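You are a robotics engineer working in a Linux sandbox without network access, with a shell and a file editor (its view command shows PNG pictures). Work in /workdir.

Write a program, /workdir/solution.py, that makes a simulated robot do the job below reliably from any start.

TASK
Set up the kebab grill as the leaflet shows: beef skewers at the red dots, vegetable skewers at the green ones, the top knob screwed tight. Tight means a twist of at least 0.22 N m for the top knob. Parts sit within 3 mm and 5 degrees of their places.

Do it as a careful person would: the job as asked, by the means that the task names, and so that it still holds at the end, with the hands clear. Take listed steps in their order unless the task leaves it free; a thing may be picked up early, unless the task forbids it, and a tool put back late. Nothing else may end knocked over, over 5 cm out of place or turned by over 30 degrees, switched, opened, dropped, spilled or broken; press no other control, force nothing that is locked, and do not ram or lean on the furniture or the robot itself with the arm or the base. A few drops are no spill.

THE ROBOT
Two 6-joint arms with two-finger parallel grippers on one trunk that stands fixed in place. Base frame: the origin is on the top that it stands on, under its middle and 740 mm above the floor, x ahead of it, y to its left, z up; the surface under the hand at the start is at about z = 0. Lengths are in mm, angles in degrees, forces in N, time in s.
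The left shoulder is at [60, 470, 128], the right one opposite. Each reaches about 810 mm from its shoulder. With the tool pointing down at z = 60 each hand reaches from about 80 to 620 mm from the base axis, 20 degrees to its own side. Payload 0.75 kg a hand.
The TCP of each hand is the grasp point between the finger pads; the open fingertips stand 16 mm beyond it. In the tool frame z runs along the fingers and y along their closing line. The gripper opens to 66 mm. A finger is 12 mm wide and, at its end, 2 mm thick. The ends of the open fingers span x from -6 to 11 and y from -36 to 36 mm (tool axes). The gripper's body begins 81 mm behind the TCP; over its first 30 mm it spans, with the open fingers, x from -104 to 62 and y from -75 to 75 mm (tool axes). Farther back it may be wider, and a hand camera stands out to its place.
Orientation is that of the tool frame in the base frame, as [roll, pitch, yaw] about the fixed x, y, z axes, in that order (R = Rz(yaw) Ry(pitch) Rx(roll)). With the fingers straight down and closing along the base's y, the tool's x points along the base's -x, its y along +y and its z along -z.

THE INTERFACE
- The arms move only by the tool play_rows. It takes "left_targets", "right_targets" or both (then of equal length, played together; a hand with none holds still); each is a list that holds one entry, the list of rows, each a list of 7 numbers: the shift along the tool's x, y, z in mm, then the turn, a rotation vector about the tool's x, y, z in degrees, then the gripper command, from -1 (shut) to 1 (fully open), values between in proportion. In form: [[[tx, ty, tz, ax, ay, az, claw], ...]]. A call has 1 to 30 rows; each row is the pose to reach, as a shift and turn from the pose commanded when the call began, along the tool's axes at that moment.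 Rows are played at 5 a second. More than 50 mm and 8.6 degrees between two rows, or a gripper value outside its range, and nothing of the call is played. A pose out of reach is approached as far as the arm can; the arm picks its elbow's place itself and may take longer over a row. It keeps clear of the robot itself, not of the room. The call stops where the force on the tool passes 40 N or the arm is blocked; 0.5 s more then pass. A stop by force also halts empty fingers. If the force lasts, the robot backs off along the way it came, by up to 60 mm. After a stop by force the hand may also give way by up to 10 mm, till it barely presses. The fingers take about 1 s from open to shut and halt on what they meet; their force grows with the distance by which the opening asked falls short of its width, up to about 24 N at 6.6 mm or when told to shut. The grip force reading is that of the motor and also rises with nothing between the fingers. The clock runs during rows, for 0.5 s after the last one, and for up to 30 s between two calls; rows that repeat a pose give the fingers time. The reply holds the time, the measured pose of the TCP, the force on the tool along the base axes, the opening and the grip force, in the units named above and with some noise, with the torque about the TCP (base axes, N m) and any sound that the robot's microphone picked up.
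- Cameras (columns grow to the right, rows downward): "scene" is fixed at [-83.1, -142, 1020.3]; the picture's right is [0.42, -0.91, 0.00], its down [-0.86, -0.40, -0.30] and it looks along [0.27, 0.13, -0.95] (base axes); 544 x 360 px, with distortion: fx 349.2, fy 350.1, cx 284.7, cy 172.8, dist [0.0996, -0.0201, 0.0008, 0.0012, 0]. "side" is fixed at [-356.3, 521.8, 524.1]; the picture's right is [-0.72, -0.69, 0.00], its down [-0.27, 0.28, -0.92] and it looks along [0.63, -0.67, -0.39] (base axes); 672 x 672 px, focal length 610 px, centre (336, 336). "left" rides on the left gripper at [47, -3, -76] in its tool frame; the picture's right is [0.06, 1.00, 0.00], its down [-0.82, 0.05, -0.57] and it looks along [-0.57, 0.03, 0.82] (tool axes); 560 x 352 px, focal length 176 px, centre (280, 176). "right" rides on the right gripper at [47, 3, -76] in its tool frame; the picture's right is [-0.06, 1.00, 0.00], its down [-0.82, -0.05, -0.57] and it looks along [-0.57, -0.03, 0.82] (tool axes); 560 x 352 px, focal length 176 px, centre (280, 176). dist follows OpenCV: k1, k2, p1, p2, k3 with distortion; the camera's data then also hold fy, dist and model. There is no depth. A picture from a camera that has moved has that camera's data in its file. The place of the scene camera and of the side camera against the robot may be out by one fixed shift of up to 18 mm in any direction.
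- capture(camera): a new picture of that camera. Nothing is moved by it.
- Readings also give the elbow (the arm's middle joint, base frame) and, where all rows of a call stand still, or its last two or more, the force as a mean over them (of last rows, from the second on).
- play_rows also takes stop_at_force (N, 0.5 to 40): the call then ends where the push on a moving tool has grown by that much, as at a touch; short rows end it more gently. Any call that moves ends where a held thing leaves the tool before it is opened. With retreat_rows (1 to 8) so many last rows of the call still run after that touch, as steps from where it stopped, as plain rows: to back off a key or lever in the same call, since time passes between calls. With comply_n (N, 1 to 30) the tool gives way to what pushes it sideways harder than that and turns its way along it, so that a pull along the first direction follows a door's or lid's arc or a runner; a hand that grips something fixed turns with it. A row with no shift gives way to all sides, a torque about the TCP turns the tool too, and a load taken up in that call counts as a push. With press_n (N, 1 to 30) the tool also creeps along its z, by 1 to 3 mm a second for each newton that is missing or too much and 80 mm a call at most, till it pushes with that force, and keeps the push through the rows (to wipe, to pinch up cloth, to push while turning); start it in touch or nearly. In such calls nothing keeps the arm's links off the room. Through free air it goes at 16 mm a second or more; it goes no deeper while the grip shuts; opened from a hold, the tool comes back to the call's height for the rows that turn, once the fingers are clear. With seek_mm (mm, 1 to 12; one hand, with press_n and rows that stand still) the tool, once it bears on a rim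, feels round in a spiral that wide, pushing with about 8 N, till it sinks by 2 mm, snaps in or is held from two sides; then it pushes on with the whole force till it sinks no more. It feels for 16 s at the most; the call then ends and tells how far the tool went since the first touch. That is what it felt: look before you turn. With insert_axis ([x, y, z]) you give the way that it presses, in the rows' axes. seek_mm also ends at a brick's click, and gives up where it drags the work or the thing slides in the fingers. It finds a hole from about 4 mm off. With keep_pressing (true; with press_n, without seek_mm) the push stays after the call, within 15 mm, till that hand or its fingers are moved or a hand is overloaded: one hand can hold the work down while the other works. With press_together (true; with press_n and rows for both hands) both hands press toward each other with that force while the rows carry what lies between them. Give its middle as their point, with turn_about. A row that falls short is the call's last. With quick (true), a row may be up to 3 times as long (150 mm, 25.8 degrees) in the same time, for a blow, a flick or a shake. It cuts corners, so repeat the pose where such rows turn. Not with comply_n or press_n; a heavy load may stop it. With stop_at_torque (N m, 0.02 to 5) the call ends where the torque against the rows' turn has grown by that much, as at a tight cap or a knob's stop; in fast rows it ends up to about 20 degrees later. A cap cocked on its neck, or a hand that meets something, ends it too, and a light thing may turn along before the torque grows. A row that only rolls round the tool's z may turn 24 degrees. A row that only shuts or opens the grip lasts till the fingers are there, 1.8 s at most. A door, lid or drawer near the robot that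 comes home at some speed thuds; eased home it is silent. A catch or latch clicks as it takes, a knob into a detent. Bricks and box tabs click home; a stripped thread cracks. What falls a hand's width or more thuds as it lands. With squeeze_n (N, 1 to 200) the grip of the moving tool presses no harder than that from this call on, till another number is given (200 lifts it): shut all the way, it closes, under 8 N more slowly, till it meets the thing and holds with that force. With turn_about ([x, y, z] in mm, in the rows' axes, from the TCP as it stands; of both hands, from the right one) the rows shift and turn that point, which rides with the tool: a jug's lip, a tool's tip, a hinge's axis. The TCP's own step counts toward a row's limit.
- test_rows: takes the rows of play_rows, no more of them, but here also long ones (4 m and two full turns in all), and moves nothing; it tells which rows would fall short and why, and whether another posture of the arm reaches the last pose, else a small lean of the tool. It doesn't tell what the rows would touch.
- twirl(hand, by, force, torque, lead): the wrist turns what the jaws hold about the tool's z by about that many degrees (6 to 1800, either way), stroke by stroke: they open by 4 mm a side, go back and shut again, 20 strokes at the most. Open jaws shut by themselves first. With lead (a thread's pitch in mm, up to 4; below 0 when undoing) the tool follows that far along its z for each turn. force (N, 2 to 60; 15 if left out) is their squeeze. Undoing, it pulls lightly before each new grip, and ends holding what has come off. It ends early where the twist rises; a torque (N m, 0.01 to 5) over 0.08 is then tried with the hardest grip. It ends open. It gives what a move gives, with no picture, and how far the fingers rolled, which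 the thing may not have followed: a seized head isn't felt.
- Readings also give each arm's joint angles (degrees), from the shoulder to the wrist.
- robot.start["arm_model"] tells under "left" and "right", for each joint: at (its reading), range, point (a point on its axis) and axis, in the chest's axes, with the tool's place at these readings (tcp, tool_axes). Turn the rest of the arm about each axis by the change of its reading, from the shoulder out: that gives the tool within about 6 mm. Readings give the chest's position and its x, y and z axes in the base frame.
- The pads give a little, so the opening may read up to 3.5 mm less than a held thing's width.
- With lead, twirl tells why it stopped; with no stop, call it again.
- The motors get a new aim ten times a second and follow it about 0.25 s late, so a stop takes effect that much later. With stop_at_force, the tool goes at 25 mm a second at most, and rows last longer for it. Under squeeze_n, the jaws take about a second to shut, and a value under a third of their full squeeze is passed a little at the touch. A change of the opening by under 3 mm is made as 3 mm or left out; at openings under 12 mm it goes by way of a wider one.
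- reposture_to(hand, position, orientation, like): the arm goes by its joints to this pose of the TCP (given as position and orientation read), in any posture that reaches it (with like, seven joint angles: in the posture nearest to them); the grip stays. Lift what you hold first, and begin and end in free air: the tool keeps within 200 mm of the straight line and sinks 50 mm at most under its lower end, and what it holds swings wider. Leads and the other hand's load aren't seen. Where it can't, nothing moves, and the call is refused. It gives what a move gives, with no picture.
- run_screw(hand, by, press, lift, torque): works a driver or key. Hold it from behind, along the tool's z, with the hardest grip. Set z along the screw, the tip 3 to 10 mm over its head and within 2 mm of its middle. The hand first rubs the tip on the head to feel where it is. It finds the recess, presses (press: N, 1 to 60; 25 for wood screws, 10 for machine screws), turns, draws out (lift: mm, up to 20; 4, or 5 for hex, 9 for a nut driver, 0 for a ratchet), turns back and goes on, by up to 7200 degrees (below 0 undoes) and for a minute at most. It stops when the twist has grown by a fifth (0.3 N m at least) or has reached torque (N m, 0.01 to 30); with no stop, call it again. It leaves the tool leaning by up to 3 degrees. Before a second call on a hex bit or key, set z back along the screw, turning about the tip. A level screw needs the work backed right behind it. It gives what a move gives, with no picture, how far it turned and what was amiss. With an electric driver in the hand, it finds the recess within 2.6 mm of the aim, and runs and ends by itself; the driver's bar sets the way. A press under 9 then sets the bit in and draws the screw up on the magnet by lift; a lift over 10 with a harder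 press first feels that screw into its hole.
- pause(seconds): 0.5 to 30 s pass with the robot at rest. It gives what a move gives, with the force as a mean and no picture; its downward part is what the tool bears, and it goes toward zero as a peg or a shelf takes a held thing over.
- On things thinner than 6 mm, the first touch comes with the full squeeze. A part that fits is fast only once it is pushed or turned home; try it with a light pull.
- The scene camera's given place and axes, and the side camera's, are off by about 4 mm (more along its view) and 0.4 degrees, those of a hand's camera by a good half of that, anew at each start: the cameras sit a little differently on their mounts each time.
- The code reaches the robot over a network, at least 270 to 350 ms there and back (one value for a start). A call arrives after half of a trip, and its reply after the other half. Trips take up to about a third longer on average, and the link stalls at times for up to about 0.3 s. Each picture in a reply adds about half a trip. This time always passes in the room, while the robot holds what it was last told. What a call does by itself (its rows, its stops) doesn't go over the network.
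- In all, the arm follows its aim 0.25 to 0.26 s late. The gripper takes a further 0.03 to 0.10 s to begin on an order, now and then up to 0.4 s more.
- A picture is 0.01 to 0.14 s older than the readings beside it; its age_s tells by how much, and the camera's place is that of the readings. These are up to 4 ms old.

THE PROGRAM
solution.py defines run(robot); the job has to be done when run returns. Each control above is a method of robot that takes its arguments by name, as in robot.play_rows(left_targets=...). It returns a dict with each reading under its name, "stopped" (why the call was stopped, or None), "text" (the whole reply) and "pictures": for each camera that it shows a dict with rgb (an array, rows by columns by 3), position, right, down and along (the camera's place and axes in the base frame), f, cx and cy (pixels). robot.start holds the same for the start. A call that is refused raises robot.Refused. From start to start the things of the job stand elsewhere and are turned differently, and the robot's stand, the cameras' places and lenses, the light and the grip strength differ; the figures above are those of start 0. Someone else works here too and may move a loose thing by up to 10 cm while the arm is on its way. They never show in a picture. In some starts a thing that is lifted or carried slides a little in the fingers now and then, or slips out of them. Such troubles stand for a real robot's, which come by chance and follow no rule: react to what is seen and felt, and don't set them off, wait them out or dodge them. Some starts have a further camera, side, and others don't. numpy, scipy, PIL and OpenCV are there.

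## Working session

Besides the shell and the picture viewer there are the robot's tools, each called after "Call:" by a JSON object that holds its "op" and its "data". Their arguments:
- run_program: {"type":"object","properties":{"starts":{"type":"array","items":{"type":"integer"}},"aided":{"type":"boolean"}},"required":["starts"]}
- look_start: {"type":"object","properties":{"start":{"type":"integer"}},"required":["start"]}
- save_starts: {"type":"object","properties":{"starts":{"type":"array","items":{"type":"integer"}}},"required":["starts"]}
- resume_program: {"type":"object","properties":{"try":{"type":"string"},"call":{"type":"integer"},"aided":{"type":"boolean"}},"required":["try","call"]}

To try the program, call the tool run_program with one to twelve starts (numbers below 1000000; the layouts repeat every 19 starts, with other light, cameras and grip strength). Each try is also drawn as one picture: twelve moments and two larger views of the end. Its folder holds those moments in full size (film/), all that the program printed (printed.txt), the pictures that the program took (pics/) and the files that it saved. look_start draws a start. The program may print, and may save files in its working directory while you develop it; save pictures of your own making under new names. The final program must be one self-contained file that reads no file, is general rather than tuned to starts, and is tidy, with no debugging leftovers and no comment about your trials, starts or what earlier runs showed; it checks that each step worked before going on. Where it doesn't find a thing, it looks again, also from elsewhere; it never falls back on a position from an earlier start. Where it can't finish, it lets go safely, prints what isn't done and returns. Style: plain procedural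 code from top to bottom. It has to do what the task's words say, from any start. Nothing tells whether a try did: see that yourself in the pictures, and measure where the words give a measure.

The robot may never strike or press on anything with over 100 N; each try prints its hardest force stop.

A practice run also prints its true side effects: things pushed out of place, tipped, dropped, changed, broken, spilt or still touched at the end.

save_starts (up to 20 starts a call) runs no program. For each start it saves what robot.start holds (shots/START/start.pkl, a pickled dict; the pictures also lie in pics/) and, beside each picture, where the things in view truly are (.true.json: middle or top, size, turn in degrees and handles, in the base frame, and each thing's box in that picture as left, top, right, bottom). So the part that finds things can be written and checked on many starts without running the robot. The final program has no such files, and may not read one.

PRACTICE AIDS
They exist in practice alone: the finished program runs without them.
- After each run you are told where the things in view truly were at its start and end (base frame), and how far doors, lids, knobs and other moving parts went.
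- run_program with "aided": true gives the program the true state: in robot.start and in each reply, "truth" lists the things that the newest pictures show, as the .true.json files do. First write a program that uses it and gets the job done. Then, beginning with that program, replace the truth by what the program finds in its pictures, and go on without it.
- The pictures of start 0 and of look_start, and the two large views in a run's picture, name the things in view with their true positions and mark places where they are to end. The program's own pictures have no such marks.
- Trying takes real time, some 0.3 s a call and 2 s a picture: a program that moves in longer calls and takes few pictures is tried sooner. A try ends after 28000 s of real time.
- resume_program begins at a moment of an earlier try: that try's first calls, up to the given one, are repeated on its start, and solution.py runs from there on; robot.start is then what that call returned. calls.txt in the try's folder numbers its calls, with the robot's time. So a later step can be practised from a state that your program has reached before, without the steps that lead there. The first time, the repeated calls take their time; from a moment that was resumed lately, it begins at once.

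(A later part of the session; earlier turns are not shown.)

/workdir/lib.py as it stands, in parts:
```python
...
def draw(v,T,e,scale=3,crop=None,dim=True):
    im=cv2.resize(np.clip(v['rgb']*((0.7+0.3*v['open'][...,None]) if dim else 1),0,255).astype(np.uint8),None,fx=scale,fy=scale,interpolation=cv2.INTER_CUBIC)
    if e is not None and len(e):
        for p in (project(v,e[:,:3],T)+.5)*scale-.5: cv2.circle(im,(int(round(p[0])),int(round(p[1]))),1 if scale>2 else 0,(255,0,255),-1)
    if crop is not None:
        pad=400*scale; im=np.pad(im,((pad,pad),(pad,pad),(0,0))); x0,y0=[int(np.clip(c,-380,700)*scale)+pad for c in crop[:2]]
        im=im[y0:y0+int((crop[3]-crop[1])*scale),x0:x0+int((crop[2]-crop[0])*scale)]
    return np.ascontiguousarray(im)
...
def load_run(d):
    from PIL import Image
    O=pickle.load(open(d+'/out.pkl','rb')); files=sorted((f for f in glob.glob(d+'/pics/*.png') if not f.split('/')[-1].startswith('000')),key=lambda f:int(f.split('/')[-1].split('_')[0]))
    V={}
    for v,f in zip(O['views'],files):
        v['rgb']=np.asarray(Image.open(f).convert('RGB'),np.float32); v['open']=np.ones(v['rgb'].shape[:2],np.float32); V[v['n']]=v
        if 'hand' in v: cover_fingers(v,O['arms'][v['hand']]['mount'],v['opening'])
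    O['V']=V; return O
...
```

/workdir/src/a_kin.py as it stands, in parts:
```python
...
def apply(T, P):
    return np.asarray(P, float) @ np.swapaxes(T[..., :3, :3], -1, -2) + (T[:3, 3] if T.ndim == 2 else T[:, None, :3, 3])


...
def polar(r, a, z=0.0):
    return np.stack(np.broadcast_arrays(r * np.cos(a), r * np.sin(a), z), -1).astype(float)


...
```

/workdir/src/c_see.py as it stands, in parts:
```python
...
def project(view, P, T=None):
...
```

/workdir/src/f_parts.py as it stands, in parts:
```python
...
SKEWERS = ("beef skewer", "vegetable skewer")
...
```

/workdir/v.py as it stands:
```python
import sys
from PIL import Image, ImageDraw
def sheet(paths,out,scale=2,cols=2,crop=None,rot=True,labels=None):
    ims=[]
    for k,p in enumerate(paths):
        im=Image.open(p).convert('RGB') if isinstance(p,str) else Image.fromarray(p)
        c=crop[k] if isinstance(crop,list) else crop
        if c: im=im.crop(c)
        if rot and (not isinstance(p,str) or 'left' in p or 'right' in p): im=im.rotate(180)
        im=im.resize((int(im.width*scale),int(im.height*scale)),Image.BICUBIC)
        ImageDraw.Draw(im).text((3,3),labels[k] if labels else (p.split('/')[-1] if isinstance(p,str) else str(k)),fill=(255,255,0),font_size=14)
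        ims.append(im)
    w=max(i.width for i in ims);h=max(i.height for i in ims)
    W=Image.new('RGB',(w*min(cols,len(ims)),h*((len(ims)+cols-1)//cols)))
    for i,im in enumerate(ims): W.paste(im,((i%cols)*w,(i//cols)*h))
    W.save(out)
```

Call:
{"op": "run_program", "data": {"starts": [100,104,105,107,111,113,115,110,121], "aided": true}}

```text
start 100: the program ran to its end; ended at 2314 s after 742 calls; force stops 0; side effects: none; picture: runs/014_start100/film.png
truly, at the start (base frame, mm): kebab grill base middle [273.0, -16.0, 127.0], turned -93.0 degrees; heater collar middle [452.0, -255.0, 10.0], turned -86.0 degrees; heater guard middle [456.0, -38.0, 82.0], turned 142.0 degrees; drip cup middle [202.0, -194.0, 21.0], turned 65.0 degrees; beef skewer middle [316.0, 215.0, 107.0], turned -62.0 degrees; drip cup middle [174.0, -292.0, 21.0], turned 10.0 degrees; vegetable skewer middle [345.0, 161.0, 107.0], turned -62.0 degrees; drip cup middle [290.0, -184.0, 21.0], turned -98.0 degrees; beef skewer middle [399.0, 189.0, 107.0], turned -62.0 degrees; drip cup middle [318.0, -268.0, 21.0], turned -103.0 degrees; vegetable skewer middle [371.0, 244.0, 107.0], turned -62.0 degrees; drip cup middle [378.0, -172.0, 21.0], turned -99.0 degrees; beef skewer middle [425.0, 273.0, 107.0], turned -62.0 degrees; drip cup middle [246.0, -275.0, 21.0], turned -91.0 degrees; vegetable skewer middle [454.0, 218.0, 107.0], turned -62.0 degrees; top star middle [604.0, 172.0, 8.0], turned 64.0 degrees
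truly, at the end (base frame, mm): kebab grill base middle [273.0, -16.0, 127.0], turned -93.0 degrees; heater collar middle [273.0, -16.0, 55.0], turned -79.0 degrees; heater guard middle [273.0, -17.0, 139.0], turned 129.0 degrees; drip cup middle [306.0, 34.0, 66.0], turned -22.0 degrees; beef skewer middle [316.0, 215.0, 107.0], turned -62.0 degrees; drip cup middle [213.0, -12.0, 66.0], turned 117.0 degrees; vegetable skewer middle [345.0, 161.0, 107.0], turned -62.0 degrees; drip cup middle [300.0, -69.0, 66.0], turned -124.0 degrees; beef skewer middle [303.0, -69.0, 155.0], turned -46.0 degrees; drip cup middle [246.0, 39.0, 66.0], turned 7.0 degrees; vegetable skewer middle [369.0, 248.0, 107.0], turned -64.0 degrees; drip cup middle [333.0, -19.0, 66.0], turned -142.0 degrees; beef skewer middle [425.0, 273.0, 107.0], turned -62.0 degrees; drip cup middle [240.0, -66.0, 66.0], turned 59.0 degrees; vegetable skewer middle [454.0, 218.0, 107.0], turned -62.0 degrees; top star middle [604.0, 172.0, 8.0], turned 64.0 degrees
Trying again: the collar isn't where it was
Trying again: the beef skewer isn't where it was
Trying again: the beef skewer isn't found
Trying again: the beef skewer isn't where it was
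Trying again: the beef skewer isn't found
Trying again: the beef skewer isn't found
Trying again: there is no room to take the beef skewer
Trying again: the beef skewer isn't found
Trying again: the beef skewer isn't found
Trying again: there is no room to take the beef skewer
Trying again: the beef skewer isn't found
Trying again: the beef skewer isn't where it was
Trying again: the beef skewer isn't found
Not done: beef skewer, beef skewer, vegetable skewer, vegetable skewer, vegetable skewer, star, knob, tightening
real 2880 cpu 457+5 MB 448

start 104: the program ran to its end; ended at 1459 s after 592 calls; force stops 0; side effects: none; picture: runs/014_start104/film.png
truly, at the start (base frame, mm): kebab grill base middle [289.0, 22.0, 127.0], turned -76.0 degrees; heater collar middle [174.0, -372.0, 10.0], turned 105.0 degrees; heater guard middle [469.0, -67.0, 82.0], turned -32.0 degrees; drip cup middle [136.0, -150.0, 21.0], turned 179.0 degrees; beef skewer middle [276.0, 251.0, 107.0], turned -92.0 degrees; drip cup middle [444.0, -381.0, 21.0], turned 137.0 degrees; vegetable skewer middle [274.0, 189.0, 107.0], turned -92.0 degrees; drip cup middle [427.0, -265.0, 21.0], turned -142.0 degrees; beef skewer middle [336.0, 186.0, 107.0], turned -92.0 degrees; drip cup middle [191.0, -247.0, 21.0], turned -134.0 degrees; vegetable skewer middle [338.0, 248.0, 107.0], turned -92.0 degrees; drip cup middle [298.0, -159.0, 21.0], turned -66.0 degrees; beef skewer middle [400.0, 246.0, 107.0], turned -92.0 degrees; drip cup middle [326.0, -268.0, 21.0], turned 61.0 degrees; vegetable skewer middle [398.0, 184.0, 107.0], turned -92.0 degrees; top star middle [580.0, 189.0, 8.0], turned 139.0 degrees
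truly, at the end (base frame, mm): kebab grill base middle [289.0, 22.0, 127.0], turned -76.0 degrees; heater collar middle [289.0, 21.0, 55.0], turned -80.0 degrees; heater guard middle [288.0, 21.0, 139.0], turned 2.0 degrees; drip cup middle [305.0, 79.0, 66.0], turned 96.0 degrees; beef skewer middle [332.0, -20.0, 155.0], turned -85.0 degrees; drip cup middle [232.0, 7.0, 66.0], turned -127.0 degrees; vegetable skewer middle [274.0, -37.0, 155.0], turned -128.0 degrees; drip cup middle [272.0, -36.0, 66.0], turned 15.0 degrees; beef skewer middle [230.0, 5.0, 155.0], turned -88.0 degrees; drip cup middle [248.0, 65.0, 66.0], turned -32.0 degrees; vegetable skewer middle [348.0, 37.0, 155.0], turned -109.0 degrees; drip cup middle [347.0, 36.0, 66.0], turned 178.0 degrees; beef skewer middle [303.0, 80.0, 155.0], turned -96.0 degrees; drip cup middle [330.0, -21.0, 66.0], turned -45.0 degrees; vegetable skewer middle [246.0, 63.0, 155.0], turned -113.0 degrees; top star middle [289.0, 21.0, 230.0], turned 103.0 degrees
Trying again: the cup isn't where it was
done
real 2515 cpu 108+5 MB 444

start 105: the program ran to its end; ended at 1553 s after 654 calls; force stops 0; side effects: none; picture: runs/014_start105/film.png
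truly, at the start (base frame, mm): kebab grill base middle [245.0, 89.0, 127.0], turned -13.0 degrees; heater collar middle [421.0, -227.0, 10.0], turned -10.0 degrees; heater guard middle [361.0, -98.0, 82.0], turned -91.0 degrees; drip cup middle [124.0, -99.0, 21.0], turned 14.0 degrees; beef skewer middle [225.0, 319.0, 107.0], turned -88.0 degrees; drip cup middle [243.0, -270.0, 21.0], turned 23.0 degrees; vegetable skewer middle [227.0, 257.0, 107.0], turned -88.0 degrees; drip cup middle [339.0, -255.0, 21.0], turned -118.0 degrees; beef skewer middle [289.0, 259.0, 107.0], turned -88.0 degrees; drip cup middle [212.0, -109.0, 21.0], turned -102.0 degrees; vegetable skewer middle [287.0, 321.0, 107.0], turned -88.0 degrees; drip cup middle [77.0, -269.0, 21.0], turned -7.0 degrees; beef skewer middle [349.0, 323.0, 107.0], turned -88.0 degrees; drip cup middle [319.0, -175.0, 21.0], turned 94.0 degrees; vegetable skewer middle [351.0, 261.0, 107.0], turned -88.0 degrees; top star middle [542.0, 222.0, 8.0], turned 164.0 degrees
truly, at the end (base frame, mm): kebab grill base middle [245.0, 89.0, 127.0], turned -13.0 degrees; heater collar middle [245.0, 90.0, 55.0], turned -28.0 degrees; heater guard middle [245.0, 90.0, 139.0], turned -125.0 degrees; drip cup middle [259.0, 148.0, 66.0], turned -4.0 degrees; beef skewer middle [201.0, 129.0, 155.0], turned -153.0 degrees; drip cup middle [188.0, 72.0, 66.0], turned -162.0 degrees; vegetable skewer middle [188.0, 70.0, 155.0], turned -117.0 degrees; drip cup middle [231.0, 30.0, 66.0], turned 140.0 degrees; beef skewer middle [233.0, 30.0, 155.0], turned -107.0 degrees; drip cup middle [302.0, 106.0, 66.0], turned 75.0 degrees; vegetable skewer middle [258.0, 148.0, 155.0], turned -100.0 degrees; drip cup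 middle [289.0, 47.0, 66.0], turned -132.0 degrees; beef skewer middle [302.0, 108.0, 155.0], turned -91.0 degrees; drip cup middle [202.0, 130.0, 66.0], turned 146.0 degrees; vegetable skewer middle [288.0, 49.0, 155.0], turned -82.0 degrees; top star middle [245.0, 89.0, 230.0], turned 105.0 degrees
Trying again: the collar isn't where it was
done
real 2634 cpu 93+5 MB 443

start 107: the program ran to its end; ended at 1606 s after 686 calls; force stops 0; side effects: none; picture: runs/014_start107/film.png
truly, at the start (base frame, mm): kebab grill base middle [310.0, -10.0, 127.0], turned -90.0 degrees; heater collar middle [452.0, -262.0, 10.0], turned -44.0 degrees; heater guard middle [580.0, 194.0, 82.0], turned -126.0 degrees; drip cup middle [216.0, -212.0, 21.0], turned -111.0 degrees; beef skewer middle [221.0, 270.0, 107.0], turned -102.0 degrees; drip cup middle [327.0, -277.0, 21.0], turned 165.0 degrees; vegetable skewer middle [208.0, 209.0, 107.0], turned -102.0 degrees; drip cup middle [291.0, -171.0, 21.0], turned 1.0 degrees; beef skewer middle [269.0, 196.0, 107.0], turned -102.0 degrees; drip cup middle [42.0, -184.0, 21.0], turned -64.0 degrees; vegetable skewer middle [282.0, 257.0, 107.0], turned -102.0 degrees; drip cup middle [157.0, -81.0, 21.0], turned -154.0 degrees; beef skewer middle [343.0, 244.0, 107.0], turned -102.0 degrees; drip cup middle [225.0, -374.0, 21.0], turned 157.0 degrees; vegetable skewer middle [330.0, 183.0, 107.0], turned -102.0 degrees; top star middle [511.0, 77.0, 8.0], turned -89.0 degrees
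truly, at the end (base frame, mm): kebab grill base middle [310.0, -10.0, 127.0], turned -90.0 degrees; heater collar middle [310.0, -9.0, 55.0], turned 84.0 degrees; heater guard middle [310.0, -8.0, 139.0], turned 178.0 degrees; drip cup middle [370.0, -9.0, 66.0], turned 174.0 degrees; beef skewer middle [338.0, 43.0, 155.0], turned -17.0 degrees; drip cup middle [281.0, 42.0, 66.0], turned -54.0 degrees; vegetable skewer middle [278.0, 43.0, 155.0], turned -52.0 degrees; drip cup middle [340.0, -61.0, 66.0], turned 0.0 degrees; beef skewer middle [248.0, -11.0, 155.0], turned -144.0 degrees; drip cup middle [340.0, 42.0, 66.0], turned -104.0 degrees; vegetable skewer middle [372.0, -8.0, 155.0], turned -51.0 degrees; drip cup middle [250.0, -9.0, 66.0], turned -119.0 degrees; beef skewer middle [342.0, -61.0, 155.0], turned -44.0 degrees; drip cup middle [280.0, -61.0, 66.0], turned 27.0 degrees; vegetable skewer middle [280.0, -64.0, 155.0], turned -162.0 degrees; top star middle [310.0, -10.0, 230.0], turned -151.0 degrees
Trying again: the cup isn't where it was
done
real 2903 cpu 100+5 MB 446

start 111: the program ran to its end; ended at 3070 s after 1162 calls; force stops 0; side effects: none; picture: runs/014_start111/film.png
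truly, at the start (base frame, mm): kebab grill base middle [296.0, 19.0, 127.0], turned -97.0 degrees; heater collar middle [408.0, -173.0, 10.0], turned -93.0 degrees; heater guard middle [468.0, -7.0, 82.0], turned -88.0 degrees; drip cup middle [296.0, -159.0, 21.0], turned -130.0 degrees; beef skewer middle [199.0, 250.0, 107.0], turned -95.0 degrees; drip cup middle [180.0, -186.0, 21.0], turned 146.0 degrees; vegetable skewer middle [194.0, 188.0, 107.0], turned -95.0 degrees; drip cup middle [258.0, -284.0, 21.0], turned -45.0 degrees; beef skewer middle [255.0, 182.0, 107.0], turned -95.0 degrees; drip cup middle [164.0, -365.0, 21.0], turned 68.0 degrees; vegetable skewer middle [261.0, 244.0, 107.0], turned -95.0 degrees; drip cup middle [353.0, -264.0, 21.0], turned -106.0 degrees; beef skewer middle [323.0, 239.0, 107.0], turned -95.0 degrees; drip cup middle [342.0, -366.0, 21.0], turned 18.0 degrees; vegetable skewer middle [317.0, 177.0, 107.0], turned -95.0 degrees; top star middle [519.0, 143.0, 8.0], turned -27.0 degrees
truly, at the end (base frame, mm): kebab grill base middle [296.0, 19.0, 127.0], turned -97.0 degrees; heater collar middle [296.0, 20.0, 55.0], turned -140.0 degrees; heater guard middle [296.0, 19.0, 139.0], turned -90.0 degrees; drip cup middle [260.0, -29.0, 66.0], turned 121.0 degrees; beef skewer middle [313.0, 73.0, 156.0], turned 147.0 degrees; drip cup middle [329.0, 68.0, 69.0], turned 50.0 degrees; vegetable skewer middle [270.0, 72.0, 155.0], turned -27.0 degrees; drip cup middle [471.0, -17.0, 18.0], turned -130.0 degrees; beef skewer middle [223.0, 158.0, 40.0], turned 143.0 degrees; drip cup middle [319.0, -36.0, 66.0], turned -9.0 degrees; vegetable skewer middle [393.0, 169.0, 13.0], turned 1.0 degrees; drip cup middle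 [227.0, 65.0, 66.0], turned 2.0 degrees; beef skewer middle [321.0, -34.0, 155.0], turned -27.0 degrees; drip cup middle [272.0, 75.0, 66.0], turned 164.0 degrees; vegetable skewer middle [259.0, -26.0, 155.0], turned -22.0 degrees; top star middle [295.0, 20.0, 230.0], turned -3.0 degrees
Trying again: the star doesn't stay in its place
Trying again: the star isn't seen on its seat
Trying again: the beef skewer isn't in the fingers
Trying again: there is no room to take the star
Trying again: there is no room to take the star
Trying again: the star isn't found
Trying again: there is no room to take the star
Trying again: there is no room to take the star
Trying again: there is no room to take the star
Trying again: the star isn't where it was
Trying again: there is no room to take the star
Trying again: there is no room to take the star
Trying again: there is no room to take the star
Not done: star, knob, tightening
real 4815 cpu 418+7 MB 584

start 113: the program ran to its end; ended at 1655 s after 693 calls; force stops 0; side effects: none; picture: runs/014_start113/film.png
truly, at the start (base frame, mm): kebab grill base middle [234.0, 17.0, 127.0], turned 39.0 degrees; heater collar middle [430.0, -221.0, 10.0], turned 43.0 degrees; heater guard middle [462.0, 0.0, 82.0], turned -171.0 degrees; drip cup middle [244.0, -201.0, 21.0], turned 104.0 degrees; beef skewer middle [235.0, 292.0, 107.0], turned -92.0 degrees; drip cup middle [96.0, -224.0, 21.0], turned -84.0 degrees; vegetable skewer middle [233.0, 230.0, 107.0], turned -92.0 degrees; drip cup middle [349.0, -180.0, 21.0], turned -90.0 degrees; beef skewer middle [295.0, 227.0, 107.0], turned -92.0 degrees; drip cup middle [383.0, -328.0, 21.0], turned 166.0 degrees; vegetable skewer middle [297.0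, 289.0, 107.0], turned -92.0 degrees; drip cup middle [469.0, -390.0, 21.0], turned -151.0 degrees; beef skewer middle [359.0, 287.0, 107.0], turned -92.0 degrees; drip cup middle [222.0, -381.0, 21.0], turned 93.0 degrees; vegetable skewer middle [357.0, 225.0, 107.0], turned -92.0 degrees; top star middle [477.0, 129.0, 8.0], turned -8.0 degrees
truly, at the end (base frame, mm): kebab grill base middle [234.0, 17.0, 127.0], turned 39.0 degrees; heater collar middle [233.0, 16.0, 55.0], turned 123.0 degrees; heater guard middle [233.0, 16.0, 139.0], turned -171.0 degrees; drip cup middle [293.0, 27.0, 66.0], turned 10.0 degrees; beef skewer middle [256.0, 74.0, 155.0], turned -64.0 degrees; drip cup middle [255.0, 73.0, 66.0], turned -129.0 degrees; vegetable skewer middle [195.0, 62.0, 155.0], turned -40.0 degrees; drip cup middle [196.0, 63.0, 66.0], turned 20.0 degrees; beef skewer middle [177.0, 7.0, 155.0], turned -15.0 degrees; drip cup middle [212.0, -39.0, 66.0], turned -33.0 degrees; vegetable skewer middle [291.0, 25.0, 155.0], turned -89.0 degrees; drip cup middle [272.0, -29.0, 66.0], turned -116.0 degrees; beef skewer middle [274.0, -31.0, 155.0], turned 128.0 degrees; drip cup middle [174.0, 7.0, 66.0], turned -51.0 degrees; vegetable skewer middle [214.0, -38.0, 155.0], turned 172.0 degrees; top star middle [234.0, 16.0, 230.0], turned -22.0 degrees
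done
real 2848 cpu 96+5 MB 439

start 115: the program ran to its end; ended at 1345 s after 564 calls; force stops 0; side effects: none; picture: runs/014_start115/film.png
truly, at the start (base frame, mm): kebab grill base middle [229.0, 104.0, 127.0], turned -93.0 degrees; heater collar middle [413.0, -183.0, 10.0], turned -82.0 degrees; heater guard middle [293.0, -71.0, 82.0], turned -75.0 degrees; drip cup middle [211.0, -90.0, 21.0], turned -132.0 degrees; beef skewer middle [208.0, 348.0, 107.0], turned -93.0 degrees; drip cup middle [88.0, -83.0, 21.0], turned 6.0 degrees; vegetable skewer middle [205.0, 286.0, 107.0], turned -93.0 degrees; drip cup middle [109.0, -185.0, 21.0], turned -110.0 degrees; beef skewer middle [267.0, 283.0, 107.0], turned -93.0 degrees; drip cup middle [190.0, -270.0, 21.0], turned -146.0 degrees; vegetable skewer middle [270.0, 345.0, 107.0], turned -93.0 degrees; drip cup middle [299.0, -152.0, 21.0], turned 64.0 degrees; beef skewer middle [332.0, 342.0, 107.0], turned -93.0 degrees; drip cup middle [300.0, -263.0, 21.0], turned -70.0 degrees; vegetable skewer middle [328.0, 280.0, 107.0], turned -93.0 degrees; top star middle [495.0, 260.0, 8.0], turned 78.0 degrees
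truly, at the end (base frame, mm): kebab grill base middle [229.0, 104.0, 127.0], turned -93.0 degrees; heater collar middle [229.0, 105.0, 55.0], turned -95.0 degrees; heater guard middle [229.0, 105.0, 139.0], turned -78.0 degrees; drip cup middle [201.0, 157.0, 66.0], turned -120.0 degrees; beef skewer middle [258.0, 51.0, 155.0], turned -159.0 degrees; drip cup middle [262.0, 154.0, 66.0], turned -3.0 degrees; vegetable skewer middle [197.0, 52.0, 155.0], turned -122.0 degrees; drip cup middle [289.0, 101.0, 66.0], turned 177.0 degrees; beef skewer middle [169.0, 105.0, 155.0], turned -147.0 degrees; drip cup middle [196.0, 54.0, 66.0], turned 20.0 degrees; vegetable skewer middle [199.0, 156.0, 155.0], turned -158.0 degrees; drip cup middle [256.0, 51.0, 66.0], turned -6.0 degrees; beef skewer middle [260.0, 155.0, 155.0], turned -108.0 degrees; drip cup middle [170.0, 107.0, 66.0], turned 94.0 degrees; vegetable skewer middle [289.0, 103.0, 155.0], turned 158.0 degrees; top star middle [229.0, 103.0, 230.0], turned 26.0 degrees
done
real 2451 cpu 82+4 MB 448

start 110: the program ran to its end; ended at 1533 s after 642 calls; force stops 0; side effects: none; picture: runs/014_start110/film.png
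truly, at the start (base frame, mm): kebab grill base middle [232.0, 80.0, 127.0], turned 173.0 degrees; heater collar middle [396.0, -236.0, 10.0], turned -35.0 degrees; heater guard middle [437.0, 33.0, 82.0], turned 0.0 degrees; drip cup middle [153.0, -137.0, 21.0], turned -99.0 degrees; beef skewer middle [128.0, 337.0, 107.0], turned -85.0 degrees; drip cup middle [43.0, -109.0, 21.0], turned -107.0 degrees; vegetable skewer middle [134.0, 275.0, 107.0], turned -85.0 degrees; drip cup middle [127.0, -249.0, 21.0], turned -18.0 degrees; beef skewer middle [195.0, 281.0, 107.0], turned -85.0 degrees; drip cup middle [237.0, -319.0, 21.0], turned 115.0 degrees; vegetable skewer middle [190.0, 342.0, 107.0], turned -85.0 degrees; drip cup middle [269.0, -82.0, 21.0], turned 9.0 degrees; beef skewer middle [252.0, 348.0, 107.0], turned -85.0 degrees; drip cup middle [212.0, -217.0, 21.0], turned -170.0 degrees; vegetable skewer middle [257.0, 286.0, 107.0], turned -85.0 degrees; top star middle [487.0, 263.0, 8.0], turned -70.0 degrees
truly, at the end (base frame, mm): kebab grill base middle [232.0, 80.0, 127.0], turned 173.0 degrees; heater collar middle [233.0, 80.0, 55.0], turned 82.0 degrees; heater guard middle [233.0, 81.0, 139.0], turned -11.0 degrees; drip cup middle [240.0, 139.0, 66.0], turned -175.0 degrees; beef skewer middle [278.0, 43.0, 155.0], turned -51.0 degrees; drip cup middle [281.0, 44.0, 66.0], turned -163.0 degrees; vegetable skewer middle [286.0, 101.0, 155.0], turned -50.0 degrees; drip cup middle [225.0, 20.0, 66.0], turned 173.0 degrees; beef skewer middle [176.0, 56.0, 155.0], turned -73.0 degrees; drip cup middle [288.0, 103.0, 66.0], turned 39.0 degrees; vegetable skewer middle [184.0, 115.0, 155.0], turned -135.0 degrees; drip cup middle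 [178.0, 56.0, 66.0], turned 23.0 degrees; beef skewer middle [241.0, 140.0, 155.0], turned -101.0 degrees; drip cup middle [184.0, 115.0, 66.0], turned -25.0 degrees; vegetable skewer middle [224.0, 18.0, 155.0], turned -170.0 degrees; top star middle [232.0, 79.0, 230.0], turned -130.0 degrees
Trying again: a move was stopped in row 6 (left hand): the held thing left the tool; the commanded pose is now the measured one
Trying again: the knob isn't where it was
done
real 2656 cpu 99+5 MB 442

start 121: the program ran to its end; ended at 1487 s after 629 calls; force stops 0; side effects: none; picture: runs/014_start121/film.png
truly, at the start (base frame, mm): kebab grill base middle [310.0, 40.0, 127.0], turned -90.0 degrees; heater collar middle [290.0, -339.0, 10.0], turned -53.0 degrees; heater guard middle [442.0, 299.0, 82.0], turned -63.0 degrees; drip cup middle [117.0, -117.0, 21.0], turned -73.0 degrees; beef skewer middle [211.0, 311.0, 107.0], turned -97.0 degrees; drip cup middle [205.0, -116.0, 21.0], turned -91.0 degrees; vegetable skewer middle [204.0, 250.0, 107.0], turned -97.0 degrees; drip cup middle [109.0, 29.0, 21.0], turned 163.0 degrees; beef skewer middle [265.0, 242.0, 107.0], turned -97.0 degrees; drip cup middle [312.0, -242.0, 21.0], turned -156.0 degrees; vegetable skewer middle [273.0, 304.0, 107.0], turned -97.0 degrees; drip cup middle [378.0, -141.0, 21.0], turned -111.0 degrees; beef skewer middle [334.0, 297.0, 107.0], turned -97.0 degrees; drip cup middle [406.0, -305.0, 21.0], turned 108.0 degrees; vegetable skewer middle [327.0, 235.0, 107.0], turned -97.0 degrees; top star middle [500.0, 135.0, 8.0], turned -90.0 degrees
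truly, at the end (base frame, mm): kebab grill base middle [310.0, 40.0, 127.0], turned -90.0 degrees; heater collar middle [310.0, 40.0, 55.0], turned 108.0 degrees; heater guard middle [309.0, 41.0, 139.0], turned -157.0 degrees; drip cup middle [371.0, 40.0, 66.0], turned -111.0 degrees; beef skewer middle [249.0, 38.0, 155.0], turned -168.0 degrees; drip cup middle [280.0, 92.0, 66.0], turned -61.0 degrees; vegetable skewer middle [278.0, 91.0, 155.0], turned -51.0 degrees; drip cup middle [340.0, 92.0, 66.0], turned -121.0 degrees; beef skewer middle [338.0, 91.0, 155.0], turned -114.0 degrees; drip cup middle [251.0, 40.0, 66.0], turned -4.0 degrees; vegetable skewer middle [372.0, 41.0, 155.0], turned -44.0 degrees; drip cup middle [339.0, -12.0, 66.0], turned -90.0 degrees; beef skewer middle [339.0, -10.0, 155.0], turned -26.0 degrees; drip cup middle [279.0, -12.0, 66.0], turned -92.0 degrees; vegetable skewer middle [281.0, -11.0, 155.0], turned -177.0 degrees; top star middle [309.0, 40.0, 230.0], turned -91.0 degrees
Trying again: a move was stopped in row 8 (left hand): the held thing left the tool; the commanded pose is now the measured one
done
real 2632 cpu 107+4 MB 439
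```

```bash
cd /workdir && awk '/MOUNT beef/{f=1} f' runs/014_start100/log.txt | grep -v -E "note None|  at " | cut -c1-150 | head -40
```

```text
262 631s p55 MOUNT beef skewer 1 5 left 15.49 35.00 under [-22.4  -1.6 107.1 -34.4  59.   71.7]
266 644s p56 locate beef skewer 1 0.50 [ -0.3 -13.7   0. ]
268 647s p57 locate beef skewer 1 0.53 [  8.  -13.2   0.1]
271 653s p57 shut [-1.1 -0.1 -1.3] 8.70 31.20
272 655s p57 bring True 15.61 [-66.3  24.3  53.6   1.7  67.3  -2.9]
275 664s p58 base 0.00 0 [0. 0. 0. 0.]
277 674s p58 peer right 1.00 154.68 [-1.  -0.2  0.1] 0.84
278 674s p59 base 0.75 53 [ 0.4  0.4  0.1 -0.3]
278 674s p59 side 0.79 8.06 -1.50 rod 140.21 6.85 square 0.88
287 686s p60 side 0.82 -1.01 -3.00 rod 1.13 2.82 square 0.79
293 696s p61 LEFT beef skewer 1 0.95 [ 2.   7.  -0.1] -0.00
293 696s p61 base 0.70 10 [ 0.7  0.2  0.1 -0. ]
293 696s p61 CHECKPOINT step
293 696s p61 MOUNT beef skewer 2 1 left 25.28 25.00 under [-51.4  11.3  87.   23.2  70.6 -67. ]
297 709s p62 locate beef skewer 2 0.29 [-14.1   5.8  -0. ]
297 709s p62 TROUBLE the beef skewer isn't where it was
297 709s p62 CHECKPOINT trouble
300 716s p63 LOOK FOR beef skewer 2 [404.8 161.9   0. ] [((345, 497), 0.13)]
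302 725s p63 peer left 0.86 364.87 [0.2 0.3 0.9] 1.00
303 725s p64 scan [404.8 161.9  12.1] 0.30 [307.2 269.   13.2] 89.99
304 732s p64 peer left 1.00 353.65 [ 0.3 -0.4  0.9] 1.00
305 732s p65 scan [345.  497.5   0. ] 0.43 [428.3 495.3  13.7] 90.04
306 744s p65 peer left 0.86 383.08 [0.2 0.2 1. ] 1.00
307 744s p66 scan [404.8 161.9   0. ] 0.00
308 747s p66 peer left 1.00 420.44 [0.4 0.4 0.8] 1.00
309 747s p67 scan [404.8 161.9  12.1] 0.51 [222.  223.1  13.1] 90.00
310 755s p67 peer left 1.00 364.89 [-0.1  0.1  1. ] 1.00
311 755s p68 scan [345.  497.5   0. ] 0.45 [435.1 491.4  13.2] 90.02
312 765s p68 peer left 0.86 351.74 [0.3 0.1 1. ] 1.00
313 765s p69 scan [404.8 161.9   0. ] 0.00
314 770s p69 peer left 1.00 356.99 [0.  0.2 1. ] 1.00
315 770s p70 scan [470. 180.   0.] 0.00
316 778s p70 peer left 1.00 340.25 [-0.5  0.2  0.9] 1.00
317 778s p71 scan [290. 180.   0.] 0.00
318 782s p71 peer left 1.00 345.35 [-0.3  0.3  0.9] 1.00
319 782s p72 scan [470.  10.   0.] 0.00
320 786s p72 peer left 1.00 368.17 [-0.   0.2  1. ] 1.00
321 786s p73 scan [470. 330.   0.] 0.00
322 792s p73 scan [290.  10.   0.] 0.00
323 796s p73 peer left 1.00 352.70 [-0.3  0.3  0.9] 1.00
```

```bash
cd /workdir && python dig.py 'skewer|star' runs/014_start111 | cut -c1-500 | head -14; awk '/handle/{f=1} f' runs/014_start111/log.txt | grep -v -E "note None" | cut -c1-130 | head -90
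```

```text
111 be3@5 l25u/22 L.85(2) L.88(1) p55 S.90[1.0 z-3|155 2.2 q0.8] 32 15 4 0 p56 S.85[-3.0 z-6|20 -5.2 q0.7] | p57 LEFT.62(1.3 7.6 -0.6)
111 be2@1 l25u/20 L.51(3) L.70(1) p61 S.85[-0.0 z0|67 1.0 q0.7] 32 16 4 -2 p62 S.85[-0.0 z-1|2 3.6 q0.6] | p63 LEFT.66(-5.5 1.8 -0.4) -0 | p64 LEFT.88(-1.7 3. -0.9)
111 be1@3 l25u/18 L.71(2) L.60(1) p68 S.80[3.0 z1|74 4.6 q0.8] 34 16 3 0 p69 S.85[-4.0 z0|1 -0.8 q0.8] | p70 LEFT.56(-0.8 -5. -0.3) -0 | p71 LEFT.73(-4.3 -4.5 -0.4) -0 | p72 LEFT.80(-7.5 -1.5 -0.3)
111 ve2@4 l25u/15 L.55(2) L.56(6) p76 S.55[5.0 z-3|72 5.2 q0.8] 35 15 4 1 p77 S.41[-2.0 z-6|3 -6.0 q0.7] | p78 LEFT.70(-0.8 -4.5 -0.3) -0 | p79 LEFT.69(-6.7 2.4 -0.5) -1 | p80 LEFT.67(-4.8 1.6 -0.9)
111 ve3@0 l25u/16 L.50(2) L.53(2) p84 S.86[4.0 z0|91 4.6 q0.7] 33 17 5 -2 p85 S.80[-2.0 z-3|-2 2.0 q0.6] | p86 LEFT.61(4.1 3.9 -0.3) -0 | p87 LEFT.69(1. 5.7 -0.3)
111 ve1@2 l25u/28 L.60(2) L.64(2) p91 S.62[-0.0 z-3|94 -2.2 q0.5] 33 18 6 -1 p92 S.33[-4.0 z-4|-3 -8.0 q0.5] | p93 LEFT.70(0.9 5.3 -0.2)
111 be1@3 l25u/23 L.71(2) L.79(1) | p97 LEFT.77(-1.8 6.4 0.1)
111 ve2@4 r25u/19 L.83(5) L.71(1) | p101 LEFT.76(-1.1 8.4 0.3)
111 st1@N l20u/12 L.78(4) L.52(1) H.72[2.8 -2.6 0.9] 37 31 w27 27 27 w27 w25 w25 w24 46 H.62[0.1 0.4 4.] H.71[-0. 0. 0.] 38 31 w27 28 27 w27 w27 w27 w22 18 18 3 | p111 LEFT.45(2.9 0.4 16.5) 7.89 17 6 | p114 LEFT.43(1.3 1.2 -0.3) 8.94 5 3 | p115 LEFT.44(0.8 -0.7 -0.6) 9.45 5 3 | p116 LEFT.44(-0.9 1.6 3.8) 8.98 | p116 TROUBLE the star doesn't stay in its pla | p123 TROUBLE the star isn't seen on its seat
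111 be1@3 r25u/22 L.83(1) L.64(0) | p129 TROUBLE the beef skewer isn't in the fin
111 be1@3 r25u/22 L.72(2) L.70(0) | p135 LEFT.65(3.1 -5.7 0.1)
111 ve2@4 r25u/19 L.90(1) L.81(1) | p139 LEFT.00(0. 0. 0.)
111 st1@N l50o/-17 | p140 PINCH star 1 left 50 1 -17.55 | p140 TROUBLE there is no room to take the sta
111 st1@N l50o/-19 | p151 PINCH star 1 left 50 1 -19.00 | p151 TROUBLE there is no room to take the sta | p179 TROUBLE the star isn't found
493 1067s p94 handle 3 0.57 [-4.6  2.8 -0. ]
493 1067s p94 CHECKPOINT step
493 1067s p94 MOUNT beef skewer 1 3 left 23.23 25.00 under [-77.6  20.   65.6  24.6  90.1 -79.6]
497 1077s p95 locate beef skewer 1 0.71 [ 1.9 -0.3  0. ]
499 1080s p96 locate beef skewer 1 0.79 [-0.3 -0.5  0.1]
502 1084s p96 shut [-0.2  0.3 -0.7] 8.50 33.00
509 1094s p97 LEFT beef skewer 1 0.77 [-1.8  6.4  0.1] -0.00
509 1094s p97 base 0.89 64 [-0.6 -0.  -0.2  0. ]
509 1094s p97 CHECKPOINT step
511 1099s p97 peer left 1.00 156.88 [-0.4  0.4  0.8] 1.00
512 1099s p98 handle 3 0.88 [-2.7  5.5  0. ]
512 1099s p98 handle 1 0.58 [-0.5  5.4 -0.1]
512 1099s p98 handle 5 0.71 [ 1.1  9.4 -0.3]
512 1099s p98 handle 2 0.65 [ 0.1  3.6 -0.1]
512 1099s p98 handle 4 0.57 [-6.8  5.2 -0.1]
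512 1099s p98 CHECKPOINT step
512 1099s p98 MOUNT vegetable skewer 2 4 right 19.48 25.00 under [65.6  8.3 82.4 -0.9 64.3  2.2]
516 1110s p99 locate vegetable skewer 2 0.83 [ 4.5 -1.6  0. ]
518 1113s p100 locate vegetable skewer 2 0.71 [-0.6 -0.3  0. ]
521 1118s p100 shut [ 0.   0.6 -0.6] 8.60 33.20
526 1124s p101 LEFT vegetable skewer 2 0.76 [-1.1  8.4  0.3] 0.00
526 1124s p101 base 0.98 62 [ 1.3 -1.9  0.3 -0.2]
526 1124s p101 CHECKPOINT step
528 1136s p101 peer left 1.00 218.91 [-0.5  0.4  0.8] 1.00
529 1136s p102 handle 3 0.85 [-2.4  4.2  0.1]
529 1136s p102 handle 1 0.49 [ 5. -2. -0.]
529 1136s p102 handle 5 0.52 [-2.   9.3 -0.2]
529 1136s p102 handle 2 0.60 [ 2.6  4.8 -0.1]
529 1136s p102 handle 4 0.57 [-5.6  6.1 -0. ]
529 1136s p102 handle 0 0.64 [ 2.1  8.4 -0. ]
529 1136s p102 MOUNT star 1 None left 12.69 20.00 under [-35.1  35.1  80.7  -0.7  44.2   1.8]
532 1142s p103 locate star 1 0.78 [-1.3  4.2 -0.4]
534 1145s p104 locate star 1 0.52 [-0.9  0.1 -0.3]
537 1150s p104 shut [-0.4  0.9 -1.8] 24.80 32.80
538 1152s p104 bring True 15.92 [-64.6  19.4  53.8   6.1  87.3 -16.9]
540 1158s p105 hold star 0.72 [ 2.8  0.6 -2.6] [0.8 0.9 0.6]
540 1158s p105 base 0.31 13 [ 0.5  0.7  0.1 -0. ]
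541 1161s p105   at 38.00 [ 0.3 -0.9 36.8] [ 3.3 -5.7  1.4]
543 1164s p105   at 21.00 [-0.5  0.  31. ] [ 2.6 -3.3  7.1]
544 1169s p105   wiggle 1.50 27.28 [ 2.  -4.6  3.5]
545 1170s p105   at 21.00 [ 1.3  1.4 27.3] [ 2.  -5.5  5.6]
546 1172s p105   at 7.00 [ 1.7  0.8 26.8] [ 1.4 -3.  12. ]
547 1176s p105   wiggle 1.50 26.55 [ 0.9 -4.2  5.3]
548 1181s p105   wiggle 3.00 24.88 [ 2.2 -4.2  5.6]
549 1185s p105   wiggle 4.50 24.62 [ 1.5 -4.2  5. ]
550 1190s p105   wiggle 6.00 24.39 [ 2.5 -5.5  5.7]
551 1192s p105   at 46.00 [-0.4 -0.2 45.5] [-2.3  4.8 -3.9]
552 1192s p106 hold star 0.62 [ 0.1 -0.   0.4] [ 1.8  4.  11.9]
552 1192s p106 base 0.56 9 [ 0.2  1.   0.  -0.1]
554 1200s p106 peer right 1.00 355.42 [ 0.1 -0.8  0.6] 1.00
555 1200s p107 base 0.94 110 [-0.4  1.2 -0.1 -0.1]
555 1200s p107 BASE AT [297.9  19.4  -1.7] -6.86
556 1205s p107 bring True 14.87 [-61.8  13.1  64.2  -1.1  77.2  -2.7]
558 1207s p108 hold star 0.71 [-0.  0.  0.] [-0.2  0.  -0.1]
558 1207s p108 base 0.00 1 [0. 0. 0. 0.]
559 1210s p108   at 38.00 [ 0.3  0.5 37.5] [ 2.1 -4.1  0.5]
560 1212s p108   at 21.00 [ 0.3 -0.2 31. ] [ 0.4 -2.1  6.1]
561 1217s p108   wiggle 1.50 27.46 [ 2.5 -4.8  3.9]
562 1218s p108   at 21.00 [ 1.4  0.2 27.5] [ 3.1 -4.6  4.4]
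563 1220s p108   at 7.00 [ 2.1 -0.5 27. ] [ 0.9 -2.4 10. ]
564 1224s p108   wiggle 1.50 26.87 [ 2.7 -4.1  5.5]
565 1229s p108   wiggle 3.00 26.82 [ 2.  -4.8  5. ]
566 1234s p108   wiggle 4.50 26.64 [ 1.  -3.3  6.4]
567 1238s p108   wiggle 6.00 21.62 [ 3.3 -6.6  3.2]
568 1240s p108   at 7.00 [ 3.1 -1.3 18.2] [ 3.2 -6.9  6.9]
569 1242s p108   at -7.00 [ 3.3 -1.7 17.5] [ 1.5 -3.4 12.2]
570 1246s p108 peer right 1.00 176.94 [-0.3 -0.8  0.5] 1.00
572 1250s p109 peer right 1.00 184.64 [-0.3 -0.9  0.2] 1.00
575 1257s p110   at 0.00 [ 0.3 -0.1  3.1] [ 0.  -1.4 -1.5]
578 1261s p111 LEFT star 1 0.45 [ 2.9  0.4 16.5] 7.89
578 1261s p111 base 0.00 2 [0. 0. 0. 0.]
581 1268s p111 shut [ 0.   0.7 -2.4] 24.50 32.70
582 1270s p111   at -7.00 [ 0.8  0.1 16.6] [ 1.3 -0.4 12.2]
584 1278s p111 peer right 1.00 175.50 [ 0.3 -0.8  0.5] 1.00
586 1282s p112 peer right 1.00 207.28 [ 0.4 -0.9  0.1] 1.00
589 1289s p113   at 0.00 [0.4 0.7 6.4] [-0.4  3.  -0.4]
592 1293s p114 LEFT star 1 0.43 [ 1.3  1.2 -0.3] 8.94
592 1293s p114 base 0.68 19 [-0.2  1.1  0.   0.2]
595 1298s p114 shut [ 0.7  0.5 -2.1] 23.40 32.70
596 1300s p114   at -7.00 [ 0.6 -0.6  4.9] [ 0.3  1.4 11.4]
597 1302s p114   at 0.00 [ 0.7 -0.3  3.1] [-1.5  2.6 -1.5]
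600 1305s p115 LEFT star 1 0.44 [ 0.8 -0.7 -0.6] 9.45
600 1305s p115 base 0.84 19 [ 0.1 -0.   0.   0. ]
603 1311s p115 shut [ 0.4  0.7 -1.8] 23.40 33.00
604 1313s p115   at -7.00 [ 0.6 -0.5  4.8] [-1.4  1.5 11.5]
605 1314s p115   at 0.00 [ 0.7 -0.2  3.4] [-2.8  5.8 -0.5]
608 1318s p116 LEFT star 1 0.44 [-0.9  1.6  3.8] 8.98
608 1318s p116 base 0.80 20 [ 0.2 -0.1  0.1 -0. ]
608 1318s p116 TROUBLE the star doesn't stay in its place
608 1318s p116 CHECKPOINT trouble
```

```bash
cd /workdir && grep -h -E " survey |misfit" runs/014_start100/log.txt runs/013_start43/log.txt | cut -c1-220; cat > t89.py <<'E'
from lib import *
O=load_run('runs/014_start100'); V=O['V']
S=pickle.loads(O['states'][min(O['states'])])
sc=[n for n,v in V.items() if 'hand' not in v]; print(sc[:6])
v=V[[n for n in sc if n<21][-1]]
e=np.zeros((0,12))
for p in S['parts']:
    if p['kind'] in SKEWERS:
        r=np.zeros((12,12)); r[:,:3]=apply(p['T'],polar(0,0,np.linspace(0,190,12))); e=np.vstack([e,r])
c=project(v,np.array([380,215,100.]))
ims=[draw(v,v['T'],e,4,(c[0]-70,c[1]-50,c[0]+70,c[1]+50),False)]; lab=['scene']
for n in (56,57,62):
    ims.append(draw(V[n],V[n]['T'],e,1,None,False)); lab.append(str(n))
sheet(ims,'view/a.png',1.2,2,rot=False,labels=lab)
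E
python t89.py
```

```text
49 165s p17 misfit [0.7 0.6 0.7 0.8 0.4 0.5 0.8 0.7 0.7 0.9 1.3 1.1 0.5 0.5]
52 183s p19 survey be395,223 be404,161 be466,171 ve333,213 ve343,152 ve456,232 st605,175 gu459,-36 co454,-252 cu380,-170 cu292,-181 cu203,-192 cu248,-273 cu320,-266 cu175,-290 kn473,-179
55 191s p17 misfit [0.8 0.3 0.2 0.6 0.5 0.4 1.  0.9 1.2 0.3 1.1 0.9 0.7 1.4]
61 228s p20 survey be426,278 be399,194 be315,221 ve370,250 ve454,223 ve343,166 st605,173 gu457,-37 co453,-253 cu319,-266 cu379,-171 cu204,-193 cu176,-290 cu248,-273 kn472,-181
[1, 9, 17, 18, 22, 63]
```

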